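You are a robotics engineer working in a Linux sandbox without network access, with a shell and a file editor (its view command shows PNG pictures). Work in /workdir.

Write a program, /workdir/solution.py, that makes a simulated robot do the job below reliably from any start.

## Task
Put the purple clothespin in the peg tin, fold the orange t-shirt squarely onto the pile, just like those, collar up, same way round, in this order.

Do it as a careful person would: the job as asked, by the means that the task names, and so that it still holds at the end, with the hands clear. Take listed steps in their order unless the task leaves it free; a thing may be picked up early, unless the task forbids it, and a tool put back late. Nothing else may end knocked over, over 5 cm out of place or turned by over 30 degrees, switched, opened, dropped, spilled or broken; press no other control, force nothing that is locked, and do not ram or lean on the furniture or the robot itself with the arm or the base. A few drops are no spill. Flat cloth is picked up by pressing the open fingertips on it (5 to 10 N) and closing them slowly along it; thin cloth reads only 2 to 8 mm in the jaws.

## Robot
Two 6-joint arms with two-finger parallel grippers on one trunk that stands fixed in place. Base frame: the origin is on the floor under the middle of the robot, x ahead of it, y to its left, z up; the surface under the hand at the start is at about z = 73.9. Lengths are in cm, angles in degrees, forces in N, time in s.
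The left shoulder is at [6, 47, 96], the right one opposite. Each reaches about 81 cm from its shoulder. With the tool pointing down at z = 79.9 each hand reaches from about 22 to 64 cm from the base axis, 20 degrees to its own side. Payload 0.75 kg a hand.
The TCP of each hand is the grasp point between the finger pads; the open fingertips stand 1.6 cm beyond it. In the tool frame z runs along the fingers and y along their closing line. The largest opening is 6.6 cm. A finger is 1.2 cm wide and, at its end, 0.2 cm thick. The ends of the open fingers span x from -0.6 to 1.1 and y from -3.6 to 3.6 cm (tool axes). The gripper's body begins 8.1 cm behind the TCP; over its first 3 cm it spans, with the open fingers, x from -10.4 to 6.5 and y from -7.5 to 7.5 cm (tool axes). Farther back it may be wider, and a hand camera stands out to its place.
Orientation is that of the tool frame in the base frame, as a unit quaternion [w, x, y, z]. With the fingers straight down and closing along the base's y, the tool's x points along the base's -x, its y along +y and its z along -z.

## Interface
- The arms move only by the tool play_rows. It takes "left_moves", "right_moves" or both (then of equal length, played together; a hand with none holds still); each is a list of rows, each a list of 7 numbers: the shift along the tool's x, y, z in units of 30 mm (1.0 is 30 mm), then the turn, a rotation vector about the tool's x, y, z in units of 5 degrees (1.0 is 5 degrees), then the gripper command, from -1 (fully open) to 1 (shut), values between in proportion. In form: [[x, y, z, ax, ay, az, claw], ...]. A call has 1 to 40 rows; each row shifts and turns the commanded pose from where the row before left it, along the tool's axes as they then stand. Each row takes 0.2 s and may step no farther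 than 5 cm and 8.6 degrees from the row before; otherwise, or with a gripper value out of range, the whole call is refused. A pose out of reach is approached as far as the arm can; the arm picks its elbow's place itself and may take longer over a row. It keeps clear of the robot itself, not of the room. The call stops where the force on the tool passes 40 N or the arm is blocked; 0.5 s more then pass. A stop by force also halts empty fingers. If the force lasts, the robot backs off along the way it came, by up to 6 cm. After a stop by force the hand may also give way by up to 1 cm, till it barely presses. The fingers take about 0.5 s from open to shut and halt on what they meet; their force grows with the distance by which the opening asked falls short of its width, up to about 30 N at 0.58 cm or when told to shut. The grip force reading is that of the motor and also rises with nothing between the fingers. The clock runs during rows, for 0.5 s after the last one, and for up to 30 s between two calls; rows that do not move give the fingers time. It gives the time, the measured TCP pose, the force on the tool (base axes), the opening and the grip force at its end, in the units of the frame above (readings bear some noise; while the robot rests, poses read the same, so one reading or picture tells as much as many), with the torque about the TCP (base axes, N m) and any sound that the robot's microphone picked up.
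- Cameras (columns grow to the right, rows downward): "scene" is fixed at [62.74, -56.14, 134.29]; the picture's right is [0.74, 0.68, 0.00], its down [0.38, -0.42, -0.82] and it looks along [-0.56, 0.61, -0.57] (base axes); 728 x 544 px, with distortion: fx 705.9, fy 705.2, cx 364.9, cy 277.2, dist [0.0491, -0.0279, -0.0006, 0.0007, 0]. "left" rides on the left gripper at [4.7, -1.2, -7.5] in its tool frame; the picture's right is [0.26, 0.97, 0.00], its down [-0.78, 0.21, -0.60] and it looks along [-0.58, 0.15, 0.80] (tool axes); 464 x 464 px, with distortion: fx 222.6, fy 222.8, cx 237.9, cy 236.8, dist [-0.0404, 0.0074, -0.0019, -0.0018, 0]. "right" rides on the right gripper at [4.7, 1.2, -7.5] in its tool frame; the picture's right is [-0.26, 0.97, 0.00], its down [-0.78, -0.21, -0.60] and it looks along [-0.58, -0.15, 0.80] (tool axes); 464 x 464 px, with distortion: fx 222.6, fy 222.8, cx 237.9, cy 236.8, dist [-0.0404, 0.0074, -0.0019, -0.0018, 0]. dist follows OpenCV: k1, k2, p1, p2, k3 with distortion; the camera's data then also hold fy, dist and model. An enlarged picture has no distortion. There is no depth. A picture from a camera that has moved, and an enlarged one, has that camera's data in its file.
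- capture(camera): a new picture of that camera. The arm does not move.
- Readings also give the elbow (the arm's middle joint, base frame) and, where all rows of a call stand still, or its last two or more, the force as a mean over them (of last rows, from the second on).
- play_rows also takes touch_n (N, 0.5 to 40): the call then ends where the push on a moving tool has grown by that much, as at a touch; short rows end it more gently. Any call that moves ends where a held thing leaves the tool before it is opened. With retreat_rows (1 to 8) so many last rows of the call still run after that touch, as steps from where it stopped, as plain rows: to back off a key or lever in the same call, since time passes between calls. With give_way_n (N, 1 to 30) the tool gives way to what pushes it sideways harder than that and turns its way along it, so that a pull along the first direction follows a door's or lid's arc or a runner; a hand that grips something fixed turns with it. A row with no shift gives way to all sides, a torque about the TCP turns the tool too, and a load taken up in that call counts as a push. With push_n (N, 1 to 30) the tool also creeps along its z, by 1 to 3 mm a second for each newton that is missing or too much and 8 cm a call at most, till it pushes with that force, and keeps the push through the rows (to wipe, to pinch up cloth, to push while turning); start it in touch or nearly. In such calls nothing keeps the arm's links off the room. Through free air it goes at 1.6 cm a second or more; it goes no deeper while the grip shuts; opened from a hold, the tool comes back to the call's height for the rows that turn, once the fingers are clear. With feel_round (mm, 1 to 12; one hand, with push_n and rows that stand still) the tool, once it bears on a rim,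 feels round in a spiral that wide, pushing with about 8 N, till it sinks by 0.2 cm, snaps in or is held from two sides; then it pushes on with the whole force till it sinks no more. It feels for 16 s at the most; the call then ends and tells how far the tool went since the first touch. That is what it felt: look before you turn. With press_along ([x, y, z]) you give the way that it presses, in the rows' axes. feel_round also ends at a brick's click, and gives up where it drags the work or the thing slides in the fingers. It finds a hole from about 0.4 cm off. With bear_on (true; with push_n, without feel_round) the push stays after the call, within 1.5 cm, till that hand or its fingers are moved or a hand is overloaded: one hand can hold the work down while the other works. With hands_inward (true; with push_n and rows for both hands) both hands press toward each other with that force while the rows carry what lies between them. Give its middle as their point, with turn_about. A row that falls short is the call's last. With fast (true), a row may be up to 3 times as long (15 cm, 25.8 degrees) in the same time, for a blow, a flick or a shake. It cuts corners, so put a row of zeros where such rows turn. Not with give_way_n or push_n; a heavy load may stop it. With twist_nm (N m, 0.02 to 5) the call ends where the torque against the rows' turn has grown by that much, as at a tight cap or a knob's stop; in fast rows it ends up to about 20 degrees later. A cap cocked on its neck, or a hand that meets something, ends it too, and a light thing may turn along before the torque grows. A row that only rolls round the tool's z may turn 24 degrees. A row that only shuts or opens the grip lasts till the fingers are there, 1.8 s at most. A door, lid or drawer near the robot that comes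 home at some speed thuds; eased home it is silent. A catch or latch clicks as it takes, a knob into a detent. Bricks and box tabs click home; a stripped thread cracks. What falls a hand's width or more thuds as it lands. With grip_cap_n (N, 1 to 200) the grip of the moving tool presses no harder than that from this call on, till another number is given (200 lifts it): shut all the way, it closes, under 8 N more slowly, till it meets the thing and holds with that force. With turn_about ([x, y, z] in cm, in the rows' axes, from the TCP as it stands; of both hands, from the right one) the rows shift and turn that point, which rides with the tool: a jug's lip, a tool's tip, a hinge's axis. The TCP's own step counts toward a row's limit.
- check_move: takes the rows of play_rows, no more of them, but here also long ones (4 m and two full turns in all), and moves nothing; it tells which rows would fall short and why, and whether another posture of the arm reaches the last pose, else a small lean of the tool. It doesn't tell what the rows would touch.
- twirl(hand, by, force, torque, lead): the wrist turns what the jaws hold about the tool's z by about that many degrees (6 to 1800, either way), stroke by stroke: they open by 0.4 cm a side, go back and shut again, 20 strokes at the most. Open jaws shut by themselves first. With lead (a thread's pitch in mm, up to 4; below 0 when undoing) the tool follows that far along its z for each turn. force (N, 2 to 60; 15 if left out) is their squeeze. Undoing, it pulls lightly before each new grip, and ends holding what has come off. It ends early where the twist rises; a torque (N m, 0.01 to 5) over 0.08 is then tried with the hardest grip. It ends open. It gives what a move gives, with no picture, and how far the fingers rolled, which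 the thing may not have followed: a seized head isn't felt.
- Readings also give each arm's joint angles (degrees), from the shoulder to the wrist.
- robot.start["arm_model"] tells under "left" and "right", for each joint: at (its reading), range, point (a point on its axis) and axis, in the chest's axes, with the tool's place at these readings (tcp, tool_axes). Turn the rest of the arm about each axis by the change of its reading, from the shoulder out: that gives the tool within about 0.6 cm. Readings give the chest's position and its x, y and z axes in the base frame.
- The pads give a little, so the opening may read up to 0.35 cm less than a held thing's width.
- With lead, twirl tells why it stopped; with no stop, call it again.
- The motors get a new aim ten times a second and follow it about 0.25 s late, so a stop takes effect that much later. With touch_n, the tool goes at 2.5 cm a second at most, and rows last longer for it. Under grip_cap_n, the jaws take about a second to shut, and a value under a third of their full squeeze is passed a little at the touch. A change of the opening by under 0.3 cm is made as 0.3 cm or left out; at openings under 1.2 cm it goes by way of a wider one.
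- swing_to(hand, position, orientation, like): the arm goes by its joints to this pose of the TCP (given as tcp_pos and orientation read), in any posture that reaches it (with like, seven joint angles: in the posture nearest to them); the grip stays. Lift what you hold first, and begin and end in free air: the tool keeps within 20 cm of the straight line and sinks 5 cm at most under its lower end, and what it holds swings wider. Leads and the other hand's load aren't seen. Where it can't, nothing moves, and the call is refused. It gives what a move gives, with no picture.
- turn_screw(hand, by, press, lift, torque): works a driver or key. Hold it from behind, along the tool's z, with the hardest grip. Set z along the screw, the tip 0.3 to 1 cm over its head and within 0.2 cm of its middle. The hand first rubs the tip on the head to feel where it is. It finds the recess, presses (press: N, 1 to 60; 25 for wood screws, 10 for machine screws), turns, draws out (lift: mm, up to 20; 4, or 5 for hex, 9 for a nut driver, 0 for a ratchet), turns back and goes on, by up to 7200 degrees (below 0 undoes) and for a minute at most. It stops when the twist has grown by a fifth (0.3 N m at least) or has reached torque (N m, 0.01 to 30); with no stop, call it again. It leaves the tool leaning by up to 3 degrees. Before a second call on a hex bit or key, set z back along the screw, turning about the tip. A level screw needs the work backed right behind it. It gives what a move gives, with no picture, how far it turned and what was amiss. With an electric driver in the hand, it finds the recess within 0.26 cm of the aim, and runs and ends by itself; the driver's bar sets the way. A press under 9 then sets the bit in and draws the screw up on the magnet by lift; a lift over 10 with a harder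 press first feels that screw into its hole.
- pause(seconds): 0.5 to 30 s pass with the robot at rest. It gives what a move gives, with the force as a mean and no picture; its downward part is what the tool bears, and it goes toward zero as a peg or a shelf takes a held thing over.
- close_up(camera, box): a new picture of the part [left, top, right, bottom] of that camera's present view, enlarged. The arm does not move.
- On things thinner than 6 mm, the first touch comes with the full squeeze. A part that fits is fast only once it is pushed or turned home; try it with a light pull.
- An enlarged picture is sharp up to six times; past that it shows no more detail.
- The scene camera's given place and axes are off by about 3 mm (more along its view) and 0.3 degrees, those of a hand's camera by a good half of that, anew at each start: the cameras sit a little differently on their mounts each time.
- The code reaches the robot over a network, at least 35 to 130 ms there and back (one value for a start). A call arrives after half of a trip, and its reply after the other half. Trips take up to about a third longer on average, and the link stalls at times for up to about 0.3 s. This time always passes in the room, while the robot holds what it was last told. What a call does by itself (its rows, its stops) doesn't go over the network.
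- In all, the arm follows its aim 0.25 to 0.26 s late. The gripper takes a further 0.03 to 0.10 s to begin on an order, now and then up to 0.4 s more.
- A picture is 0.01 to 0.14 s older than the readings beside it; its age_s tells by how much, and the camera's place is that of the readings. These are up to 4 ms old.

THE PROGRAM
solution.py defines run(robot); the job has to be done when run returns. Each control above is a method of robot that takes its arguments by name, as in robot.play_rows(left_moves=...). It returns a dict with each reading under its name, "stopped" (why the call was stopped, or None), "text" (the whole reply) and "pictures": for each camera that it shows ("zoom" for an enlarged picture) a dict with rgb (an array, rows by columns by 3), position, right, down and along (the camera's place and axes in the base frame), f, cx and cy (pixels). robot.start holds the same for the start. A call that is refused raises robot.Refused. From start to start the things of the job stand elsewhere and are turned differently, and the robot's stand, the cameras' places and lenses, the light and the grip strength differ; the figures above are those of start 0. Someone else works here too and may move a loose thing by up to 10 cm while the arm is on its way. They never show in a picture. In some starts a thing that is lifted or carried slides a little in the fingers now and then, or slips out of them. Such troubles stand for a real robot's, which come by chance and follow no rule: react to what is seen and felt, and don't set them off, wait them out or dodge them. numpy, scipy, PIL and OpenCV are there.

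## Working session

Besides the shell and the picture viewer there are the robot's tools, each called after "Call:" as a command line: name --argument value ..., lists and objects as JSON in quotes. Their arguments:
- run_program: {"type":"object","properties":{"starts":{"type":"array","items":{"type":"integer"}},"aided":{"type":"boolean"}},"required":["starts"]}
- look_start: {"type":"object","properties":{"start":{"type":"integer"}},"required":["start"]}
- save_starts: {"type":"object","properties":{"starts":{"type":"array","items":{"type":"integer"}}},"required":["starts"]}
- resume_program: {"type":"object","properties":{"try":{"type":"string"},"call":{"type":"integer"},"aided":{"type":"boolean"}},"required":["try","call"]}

Start 0 reads:
time_s: 0.0
left_tcp_pos: [34.86, 23.04, 101.52]
left_orientation: [-0.008, 0.001, 1.0, 0.007]
left_force: [0.4, 0.1, 0.5]
left_torque: [-0.01, -0.02, 0.06]
left_finger_gap: 6.59
left_grasp_force: 0.1
left_joint angles: [39.7, 4.3, 0.0, 93.3, 0.0, 83.6, 39.5]
left_elbow: [12.31, 41.8, 125.49]
right_tcp_pos: [34.42, -7.3, 98.29]
right_orientation: [-0.008, -0.004, 1.0, -0.011]
right_force: [-0.7, -0.1, 0.4]
right_torque: [-0.03, 0.01, -0.01]
right_finger_gap: 6.59
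right_grasp_force: 0.1
right_joint angles: [54.4, 28.1, 0.0, 64.5, 0.0, 88.9, 54.0]
right_elbow: [17.28, -31.2, 119.59]
chest position: [-0.01, 0.0, 96.0]
chest axes: [[1.0, 0.0, 0.0], [0.0, 1.0, 0.0], [0.0, 0.0, 1.0]]
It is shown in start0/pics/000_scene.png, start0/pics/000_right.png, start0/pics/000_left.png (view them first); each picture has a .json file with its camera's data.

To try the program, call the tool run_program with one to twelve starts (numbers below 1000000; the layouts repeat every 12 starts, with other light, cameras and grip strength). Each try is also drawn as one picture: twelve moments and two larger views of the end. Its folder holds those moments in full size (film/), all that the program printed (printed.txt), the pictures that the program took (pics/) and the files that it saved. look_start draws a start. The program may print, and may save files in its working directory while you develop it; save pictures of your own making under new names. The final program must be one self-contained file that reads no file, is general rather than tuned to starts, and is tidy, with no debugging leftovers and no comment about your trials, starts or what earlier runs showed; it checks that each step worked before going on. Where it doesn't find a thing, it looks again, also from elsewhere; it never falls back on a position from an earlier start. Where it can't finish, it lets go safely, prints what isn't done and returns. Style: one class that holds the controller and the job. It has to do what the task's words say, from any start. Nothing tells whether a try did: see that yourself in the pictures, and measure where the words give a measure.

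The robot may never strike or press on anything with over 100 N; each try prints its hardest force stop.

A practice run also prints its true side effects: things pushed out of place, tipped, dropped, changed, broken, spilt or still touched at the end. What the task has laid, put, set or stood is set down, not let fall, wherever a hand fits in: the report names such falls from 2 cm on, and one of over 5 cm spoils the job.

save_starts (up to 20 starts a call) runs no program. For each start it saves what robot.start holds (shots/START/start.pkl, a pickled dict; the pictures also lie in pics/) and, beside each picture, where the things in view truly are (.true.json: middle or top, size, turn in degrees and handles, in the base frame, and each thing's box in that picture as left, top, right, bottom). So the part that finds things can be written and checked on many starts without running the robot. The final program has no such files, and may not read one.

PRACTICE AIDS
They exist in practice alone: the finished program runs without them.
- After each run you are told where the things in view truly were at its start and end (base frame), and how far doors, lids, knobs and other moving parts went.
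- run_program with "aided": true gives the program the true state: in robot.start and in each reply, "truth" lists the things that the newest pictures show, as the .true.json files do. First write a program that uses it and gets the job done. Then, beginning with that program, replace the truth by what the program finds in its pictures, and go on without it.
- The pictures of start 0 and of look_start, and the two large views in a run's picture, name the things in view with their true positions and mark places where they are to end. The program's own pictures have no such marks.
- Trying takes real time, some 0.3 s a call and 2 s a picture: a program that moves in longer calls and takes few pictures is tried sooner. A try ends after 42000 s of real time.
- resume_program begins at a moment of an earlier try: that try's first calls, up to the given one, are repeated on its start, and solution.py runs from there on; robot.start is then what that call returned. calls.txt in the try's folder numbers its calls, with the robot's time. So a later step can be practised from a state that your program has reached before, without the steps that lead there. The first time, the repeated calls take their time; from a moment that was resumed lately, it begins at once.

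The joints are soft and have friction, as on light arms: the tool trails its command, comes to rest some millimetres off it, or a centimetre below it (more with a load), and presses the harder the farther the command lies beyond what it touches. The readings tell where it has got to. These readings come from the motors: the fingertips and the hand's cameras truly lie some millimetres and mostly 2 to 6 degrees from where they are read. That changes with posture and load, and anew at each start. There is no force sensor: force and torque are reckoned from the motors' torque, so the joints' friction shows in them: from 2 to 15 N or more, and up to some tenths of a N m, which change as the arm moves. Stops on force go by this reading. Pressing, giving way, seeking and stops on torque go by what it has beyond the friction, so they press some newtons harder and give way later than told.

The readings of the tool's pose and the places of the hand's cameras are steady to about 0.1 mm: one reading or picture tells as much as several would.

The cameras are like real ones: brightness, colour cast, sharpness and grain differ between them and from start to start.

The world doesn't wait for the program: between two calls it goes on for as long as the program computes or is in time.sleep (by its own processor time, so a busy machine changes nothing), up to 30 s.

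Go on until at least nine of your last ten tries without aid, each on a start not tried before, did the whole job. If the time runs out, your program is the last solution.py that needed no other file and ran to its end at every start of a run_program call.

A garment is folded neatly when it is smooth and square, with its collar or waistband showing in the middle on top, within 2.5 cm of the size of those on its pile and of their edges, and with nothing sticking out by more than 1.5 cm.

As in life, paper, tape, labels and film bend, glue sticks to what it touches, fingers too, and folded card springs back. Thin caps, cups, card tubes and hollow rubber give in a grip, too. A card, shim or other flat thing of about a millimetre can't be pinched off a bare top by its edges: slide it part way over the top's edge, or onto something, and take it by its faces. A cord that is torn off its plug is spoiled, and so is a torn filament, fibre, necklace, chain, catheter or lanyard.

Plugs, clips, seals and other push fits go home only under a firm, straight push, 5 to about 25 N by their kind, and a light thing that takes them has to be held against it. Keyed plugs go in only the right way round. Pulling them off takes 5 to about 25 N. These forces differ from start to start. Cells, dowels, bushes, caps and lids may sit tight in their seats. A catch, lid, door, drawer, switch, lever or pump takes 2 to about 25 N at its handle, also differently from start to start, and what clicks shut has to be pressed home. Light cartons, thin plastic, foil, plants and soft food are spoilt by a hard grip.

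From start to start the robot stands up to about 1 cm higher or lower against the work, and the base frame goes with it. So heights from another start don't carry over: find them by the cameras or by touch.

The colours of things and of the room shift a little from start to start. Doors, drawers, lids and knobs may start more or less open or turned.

```bash
cd /workdir; ls -laR . | head -50; cat start0/pics/*.json; nproc; python3 -c "import cv2,scipy,numpy,sys;print(cv2.__version__,scipy.__version__,numpy.__version__,sys.version)"
```

```text
.:
total 16
drwxr-xr-x  4 agent agent 4096 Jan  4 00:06 .
drwxr-xr-x 22 root  root  4096 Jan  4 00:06 ..
drwxr-xr-x  2 agent agent 4096 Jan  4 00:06 pics
drwxr-xr-x  3 agent agent 4096 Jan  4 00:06 start0

./pics:
total 8
drwxr-xr-x 2 agent agent 4096 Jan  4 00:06 .
drwxr-xr-x 4 agent agent 4096 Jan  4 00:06 ..

./start0:
total 12
drwxr-xr-x 3 agent agent 4096 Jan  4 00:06 .
drwxr-xr-x 4 agent agent 4096 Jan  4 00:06 ..
drwxr-xr-x 2 agent agent 4096 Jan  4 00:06 pics

./start0/pics:
total 1016
drwxr-xr-x 2 agent agent   4096 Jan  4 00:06 .
drwxr-xr-x 3 agent agent   4096 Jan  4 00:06 ..
-rw-r--r-- 1 agent agent    275 Jan  1  1970 000_left.json
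-rw-r--r-- 1 agent agent 230008 Jan  1  1970 000_left.png
-rw-r--r-- 1 agent agent    278 Jan  1  1970 000_right.json
-rw-r--r-- 1 agent agent 259800 Jan  1  1970 000_right.png
-rw-r--r-- 1 agent agent    275 Jan  1  1970 000_scene.json
-rw-r--r-- 1 agent agent 521137 Jan  1  1970 000_scene.png
{"position": [30.19, 21.55, 109.09], "right": [-0.2545, 0.9669, 0.0178], "down": [0.785, 0.1957, 0.5877], "along": [0.5648, 0.1636, -0.8089], "f": 222.6, "cx": 237.9, "cy": 236.8, "fy": 222.8, "dist": [-0.0404, 0.0074, -0.0019, -0.0018, 0], "model": "radial", "age_s": 0.038}{"position": [29.75, -5.96, 106.01], "right": [0.2483, 0.9683, -0.0244], "down": [0.7863, -0.1867, 0.5889], "along": [0.5658, -0.1654, -0.8078], "f": 222.6, "cx": 237.9, "cy": 236.8, "fy": 222.8, "dist": [-0.0404, 0.0074, -0.0019, -0.0018, 0], "model": "radial", "age_s": 0.034}{"position": [62.74, -56.14, 134.29], "right": [0.7377, 0.6751, 0.0], "down": [0.3827, -0.4182, -0.8238], "along": [-0.5562, 0.6078, -0.5668], "f": 705.9, "cx": 364.9, "cy": 277.2, "fy": 705.2, "dist": [0.0491, -0.0279, -0.0006, 0.0007, 0], "model": "radial", "age_s": 0.088}2
4.12.0 1.16.1 2.3.5 3.13.15 (main, Aug  5 2026, 12:25:43) [GCC 15.3.0]
```

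View /workdir/start0/pics/000_scene.png

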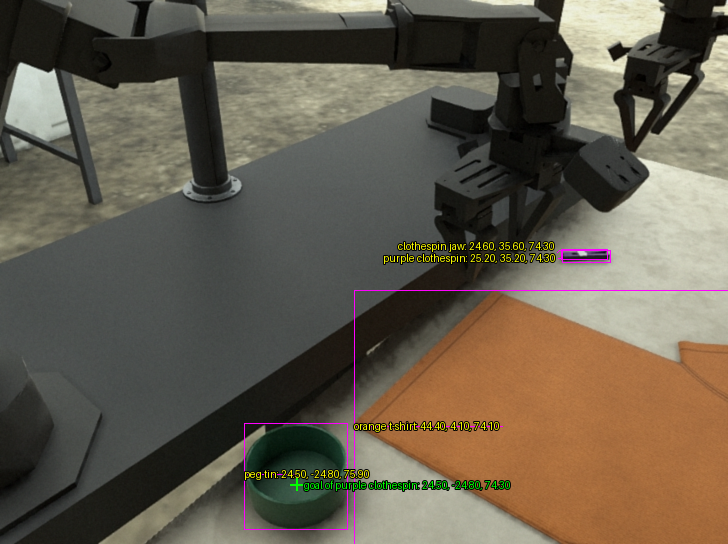

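View /workdir/start0/pics/000_right.png

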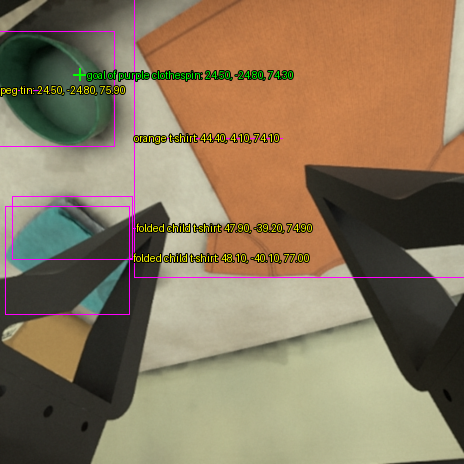

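View /workdir/start0/pics/000_left.png

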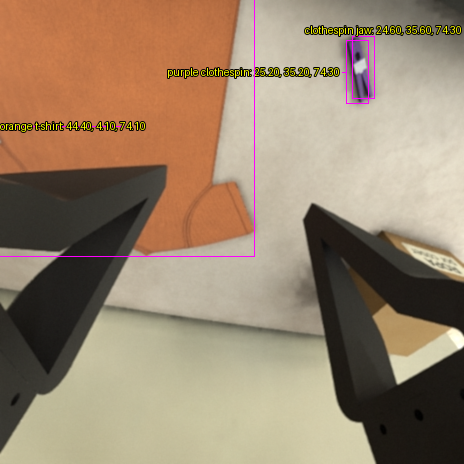

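Call:
save_starts --starts '[0,1,2,3,4,5,6,7,8,9,10,11]'

```text
shots/0: start.pkl, pics/000_scene.true.json, pics/000_right.true.json, pics/000_left.true.json
shots/1: start.pkl, pics/000_scene.true.json, pics/000_right.true.json, pics/000_left.true.json
shots/2: start.pkl, pics/000_scene.true.json, pics/000_right.true.json, pics/000_left.true.json
shots/3: start.pkl, pics/000_scene.true.json, pics/000_right.true.json, pics/000_left.true.json
shots/4: start.pkl, pics/000_scene.true.json, pics/000_right.true.json, pics/000_left.true.json
shots/5: start.pkl, pics/000_scene.true.json, pics/000_right.true.json, pics/000_left.true.json
shots/6: start.pkl, pics/000_scene.true.json, pics/000_right.true.json, pics/000_left.true.json
shots/7: start.pkl, pics/000_scene.true.json, pics/000_right.true.json, pics/000_left.true.json
shots/8: start.pkl, pics/000_scene.true.json, pics/000_right.true.json, pics/000_left.true.json
shots/9: start.pkl, pics/000_scene.true.json, pics/000_right.true.json, pics/000_left.true.json
shots/10: start.pkl, pics/000_scene.true.json, pics/000_right.true.json, pics/000_left.true.json
shots/11: start.pkl, pics/000_scene.true.json, pics/000_right.true.json, pics/000_left.true.json
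```

Call:
look_start --start 1

```text
time_s: 0.0
left_tcp_pos: [28.92, 0.68, 105.2]
left_orientation: [-0.006, 0.003, 1.0, 0.011]
left_force: [0.7, 0.7, -0.7]
left_torque: [0.03, 0.0, -0.01]
left_finger_gap: 6.6
left_grasp_force: 0.0
left_joint angles: [63.7, 40.2, 0.0, 30.2, 0.1, 111.1, 63.3]
left_elbow: [16.59, 25.59, 115.11]
right_tcp_pos: [42.49, -37.14, 101.47]
right_orientation: [-0.01, -0.001, 1.0, -0.003]
right_force: [0.7, -0.5, 0.0]
right_torque: [0.03, 0.0, -0.02]
right_finger_gap: 6.6
right_grasp_force: 0.1
right_joint angles: [15.1, 4.9, 0.0, 92.7, 0.1, 83.7, 15.0]
right_elbow: [14.2, -44.79, 125.42]
chest position: [0.01, -0.0, 95.98]
chest axes: [[1.0, 0.0, 0.0], [0.0, 1.0, 0.0], [0.0, 0.0, 1.0]]
pictures: runs/002_start1/pics/000_scene.png, runs/002_start1/pics/000_right.png, runs/002_start1/pics/000_left.png
```

```bash
cd /workdir; cat shots/0/pics/*.true.json; echo; python3 -c "
import pickle
d=pickle.load(open('shots/0/start.pkl','rb'))
for k,v in d.items():
    if k!='pictures': print(k,repr(v))
    else:
        for c,p in v.items(): print(c,{a:b for a,b in p.items() if a!='rgb'})
"
python3 -c "
import cv2,numpy as np
for g in range(3):
  rows=[]
  for s in range(4*g,4*g+4):
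    ims=[cv2.imread(f'shots/{s}/pics/000_{c}.png') for c in ['scene','right','left']]
    ims=[cv2.resize(i,(int(i.shape[1]*400/i.shape[0]),400)) for i in ims]
    rows.append(np.hstack(ims))
  cv2.imwrite(f'pics/m{g}.png',np.vstack(rows))
"
```

```text
{"time_s": 0.0, "things": [{"name": "purple clothespin", "centre": [25.2, 35.2, 74.3], "size": [7.2, 0.8, 1.0], "yaw": -132.0, "tilt": 0, "foot_top_z": [73.9, 74.8], "box": [346, 40, 368, 103]}, {"name": "peg tin", "top": [24.5, -24.8, 74.3], "size": [6.8, 6.8], "yaw": -178.0}, {"name": "orange t-shirt", "centre": [44.4, 4.1, 74.1], "corners": [[22.8, -14.5, 74.0], [58.1, -19.9, 74.2], [53.5, 30.3, 74.1], [19.8, 18.6, 74.1]], "top_z": 74.9, "own_corners": [[22.8, -14.5, 74.0], [19.8, 18.6, 74.1], [53.5, 30.3, 74.1], [58.1, -19.9, 74.2]], "lies_open": 1.0, "neck": [64.6, 6.0, 74.0], "box": [-5, -7, 254, 256]}, {"name": "peg tin", "centre": [24.5, -24.8, 75.9], "size": [10.4, 10.1, 4.0], "yaw": -88.0, "tilt": 0, "foot_top_z": [73.9, 77.9]}, {"name": "clothespin jaw", "centre": [24.6, 35.6, 74.3], "moves": "turns", "axis": [0.0, 0.0, -1.0], "pivot": [25.0, 35.4, 73.9], "now": -0.0, "shut_open": [0.0, 14.0], "box": [352, 36, 374, 98]}, {"name": "folded child t-shirt", "centre": [48.1, -40.1, 77.0], "size": [18.9, 22.9, 2.1], "yaw": -72.0, "tilt": 0, "foot_top_z": [75.9, 78.0]}, {"name": "folded child t-shirt", "centre": [47.9, -39.2, 74.9], "size": [18.9, 22.9, 2.1], "yaw": -75.0, "tilt": 0, "foot_top_z": [73.6, 76.1]}]}{"time_s": 0.0, "things": [{"name": "purple clothespin", "centre": [25.2, 35.2, 74.3], "size": [7.2, 0.8, 1.0], "yaw": -132.0, "tilt": 0, "foot_top_z": [73.9, 74.8]}, {"name": "peg tin", "top": [24.5, -24.8, 74.3], "size": [6.8, 6.8], "yaw": -178.0}, {"name": "orange t-shirt", "centre": [44.4, 4.1, 74.1], "corners":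 [[22.8, -14.5, 74.0], [58.1, -19.9, 74.2], [53.5, 30.3, 74.1], [19.8, 18.6, 74.1]], "top_z": 74.9, "own_corners": [[22.8, -14.5, 74.0], [19.8, 18.6, 74.1], [53.5, 30.3, 74.1], [58.1, -19.9, 74.2]], "lies_open": 1.0, "neck": [64.6, 6.0, 74.0], "box": [134, -6, 478, 277]}, {"name": "peg tin", "centre": [24.5, -24.8, 75.9], "size": [10.4, 10.1, 4.0], "yaw": -88.0, "tilt": 0, "foot_top_z": [73.9, 77.9], "box": [-5, 31, 114, 146]}, {"name": "clothespin jaw", "centre": [24.6, 35.6, 74.3], "moves": "turns", "axis": [0.0, 0.0, -1.0], "pivot": [25.0, 35.4, 73.9], "now": -0.0, "shut_open": [0.0, 14.0]}, {"name": "folded child t-shirt", "centre": [48.1, -40.1, 77.0], "size": [18.9, 22.9, 2.1], "yaw": -72.0, "tilt": 0, "foot_top_z": [75.9, 78.0], "box": [5, 206, 129, 314]}, {"name": "folded child t-shirt", "centre": [47.9, -39.2, 74.9], "size": [18.9, 22.9, 2.1], "yaw": -75.0, "tilt": 0, "foot_top_z": [73.6, 76.1], "box": [12, 196, 132, 259]}]}{"time_s": 0.0, "things": [{"name": "purple clothespin", "centre": [25.2, 35.2, 74.3], "size": [7.2, 0.8, 1.0], "yaw": -132.0, "tilt": 0, "foot_top_z": [73.9, 74.8], "box": [562, 250, 610, 262]}, {"name": "peg tin", "top": [24.5, -24.8, 74.3], "size": [6.8, 6.8], "yaw": -178.0}, {"name": "orange t-shirt", "centre": [44.4, 4.1, 74.1], "corners": [[22.8, -14.5, 74.0], [58.1, -19.9, 74.2], [53.5, 30.3, 74.1], [19.8, 18.6, 74.1]], "top_z": 74.9, "own_corners": [[22.8, -14.5, 74.0], [19.8, 18.6, 74.1], [53.5, 30.3, 74.1], [58.1, -19.9, 74.2]], "lies_open": 1.0, "neck": [64.6, 6.0, 74.0], "box": [354, 290, 743, 559]}, {"name": "peg tin", "centre": [24.5, -24.8, 75.9], "size": [10.4, 10.1, 4.0], "yaw": -88.0, "tilt": 0, "foot_top_z": [73.9, 77.9], "box": [244, 423, 347, 529]}, {"name": "clothespin jaw", "centre": [24.6, 35.6, 74.3], "moves": "turns",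 "axis": [0.0, 0.0, -1.0], "pivot": [25.0, 35.4, 73.9], "now": -0.0, "shut_open": [0.0, 14.0], "box": [561, 249, 607, 259]}, {"name": "folded child t-shirt", "centre": [48.1, -40.1, 77.0], "size": [18.9, 22.9, 2.1], "yaw": -72.0, "tilt": 0, "foot_top_z": [75.9, 78.0]}, {"name": "folded child t-shirt", "centre": [47.9, -39.2, 74.9], "size": [18.9, 22.9, 2.1], "yaw": -75.0, "tilt": 0, "foot_top_z": [73.6, 76.1]}]}
stopped None
text 'time_s: 0.0\nleft_tcp_pos: [34.86, 23.04, 101.52]\nleft_orientation: [-0.008, 0.001, 1.0, 0.007]\nleft_force: [0.4, 0.1, 0.5]\nleft_torque: [-0.01, -0.02, 0.06]\nleft_finger_gap: 6.59\nleft_grasp_force: 0.1\nleft_joint angles: [39.7, 4.3, 0.0, 93.3, 0.0, 83.6, 39.5]\nleft_elbow: [12.31, 41.8, 125.49]\nright_tcp_pos: [34.42, -7.3, 98.29]\nright_orientation: [-0.008, -0.004, 1.0, -0.011]\nright_force: [-0.7, -0.1, 0.4]\nright_torque: [-0.03, 0.01, -0.01]\nright_finger_gap: 6.59\nright_grasp_force: 0.1\nright_joint angles: [54.4, 28.1, 0.0, 64.5, 0.0, 88.9, 54.0]\nright_elbow: [17.28, -31.2, 119.59]\nchest position: [-0.01, 0.0, 96.0]\nchest axes: [[1.0, 0.0, 0.0], [0.0, 1.0, 0.0], [0.0, 0.0, 1.0]]'
time_s 0.0
left_tcp_pos [34.86, 23.04, 101.52]
left_orientation [-0.008, 0.001, 1.0, 0.007]
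left_force [0.4, 0.1, 0.5]
left_torque [-0.01, -0.02, 0.06]
left_finger_gap 6.59
left_grasp_force 0.1
left_joint angles [39.7, 4.3, 0.0, 93.3, 0.0, 83.6, 39.5]
left_elbow [12.31, 41.8, 125.49]
right_tcp_pos [34.42, -7.3, 98.29]
right_orientation [-0.008, -0.004, 1.0, -0.011]
right_force [-0.7, -0.1, 0.4]
right_torque [-0.03, 0.01, -0.01]
right_finger_gap 6.59
right_grasp_force 0.1
right_joint angles [54.4, 28.1, 0.0, 64.5, 0.0, 88.9, 54.0]
right_elbow [17.28, -31.2, 119.59]
chest position [-0.01, 0.0, 96.0]
chest axes [[1.0, 0.0, 0.0], [0.0, 1.0, 0.0], [0.0, 0.0, 1.0]]
scene {'position': array([ 62.74, -56.14, 134.29]), 'right': array([0.7377, 0.6751, 0.    ]), 'down': array([ 0.3827, -0.4182, -0.8238]), 'along': array([-0.5562,  0.6078, -0.5668]), 'f': 705.9, 'cx': 364.9, 'cy': 277.2, 'fy': 705.2, 'dist': array([ 0.0491, -0.0279, -0.0006,  0.0007,  0.    ]), 'model': 'radial', 'age_s': 0.088}
right {'position': array([ 29.75,  -5.96, 106.01]), 'right': array([ 0.2483,  0.9683, -0.0244]), 'down': array([ 0.7863, -0.1867,  0.5889]), 'along': array([ 0.5658, -0.1654, -0.8078]), 'f': 222.6, 'cx': 237.9, 'cy': 236.8, 'fy': 222.8, 'dist': array([-0.0404,  0.0074, -0.0019, -0.0018,  0.    ]), 'model': 'radial', 'age_s': 0.034}
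left {'position': array([ 30.19,  21.55, 109.09]), 'right': array([-0.2545,  0.9669,  0.0178]), 'down': array([0.785 , 0.1957, 0.5877]), 'along': array([ 0.5648,  0.1636, -0.8089]), 'f': 222.6, 'cx': 237.9, 'cy': 236.8, 'fy': 222.8, 'dist': array([-0.0404,  0.0074, -0.0019, -0.0018,  0.    ]), 'model': 'radial', 'age_s': 0.038}
arm_model {'left': {'at': [39.7, 4.3, 0.0, 93.31, -0.01, 83.6, 39.52], 'range': [[-175.0, 175.0], [-104.0, 70.0], [0.0, 0.0], [2.0, 178.0], [-175.0, 175.0], [-105.0, 126.0], [-175.0, 175.0]], 'point': [[6.0, 47.0, -4.8], [6.0, 47.0, 0.0], [6.0, 47.0, 0.0], [12.3, 41.77, 29.47], [27.55, 29.11, 26.82], [35.18, 22.78, 25.5], [35.01, 22.92, 15.02]], 'axis': [[0.0, 0.0, -1.0], [0.6387, 0.7694, 0.0], [0.0, 0.0, 0.0], [0.6387, 0.7694, 0.0], [-0.7627, 0.6331, 0.1324], [0.6388, 0.7694, 0.0002], [0.0162, -0.0137, 0.9998]], 'slides': [False, False, False, False, False, False, False], 'tcp': [34.86, 23.05, 5.53], 'tool_axes': [[-0.9999, 0.0022, 0.0154], [0.0024, 0.9999, 0.0137], [-0.0154, 0.0137, -0.9998]]}, 'right': {'at': [54.41, 28.14, 0.0, 64.47, 0.0, 88.94, 53.97], 'range': [[-175.0, 175.0], [-104.0, 70.0], [0.0, 0.0], [2.0, 178.0], [-175.0, 175.0], [-105.0, 126.0], [-175.0, 175.0]], 'point': [[6.0, -47.0, -4.81], [6.0, -47.0, 0.0], [6.0, -47.0, 0.0], [17.29, -31.22, 23.64], [28.92, -14.98, 22.73], [34.73, -6.85, 22.28], [34.57, -7.08, 11.81]], 'axis': [[0.0, 0.0, 1.0], [-0.8132, 0.582, 0.0], [0.0, 0.0, 0.0], [-0.8132, 0.582, 0.0], [0.5814, 0.8123, -0.0455], [-0.8132, 0.582, 0.0], [-0.0158, -0.022, -0.9996]], 'slides': [False, False, False, False, False, False, False], 'tcp': [34.43, -7.29, 2.31], 'tool_axes': [[-0.9999, -0.0067, 0.0151], [-0.0071, 0.9997, -0.0219], [-0.015, -0.022, -0.9996]]}}
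```

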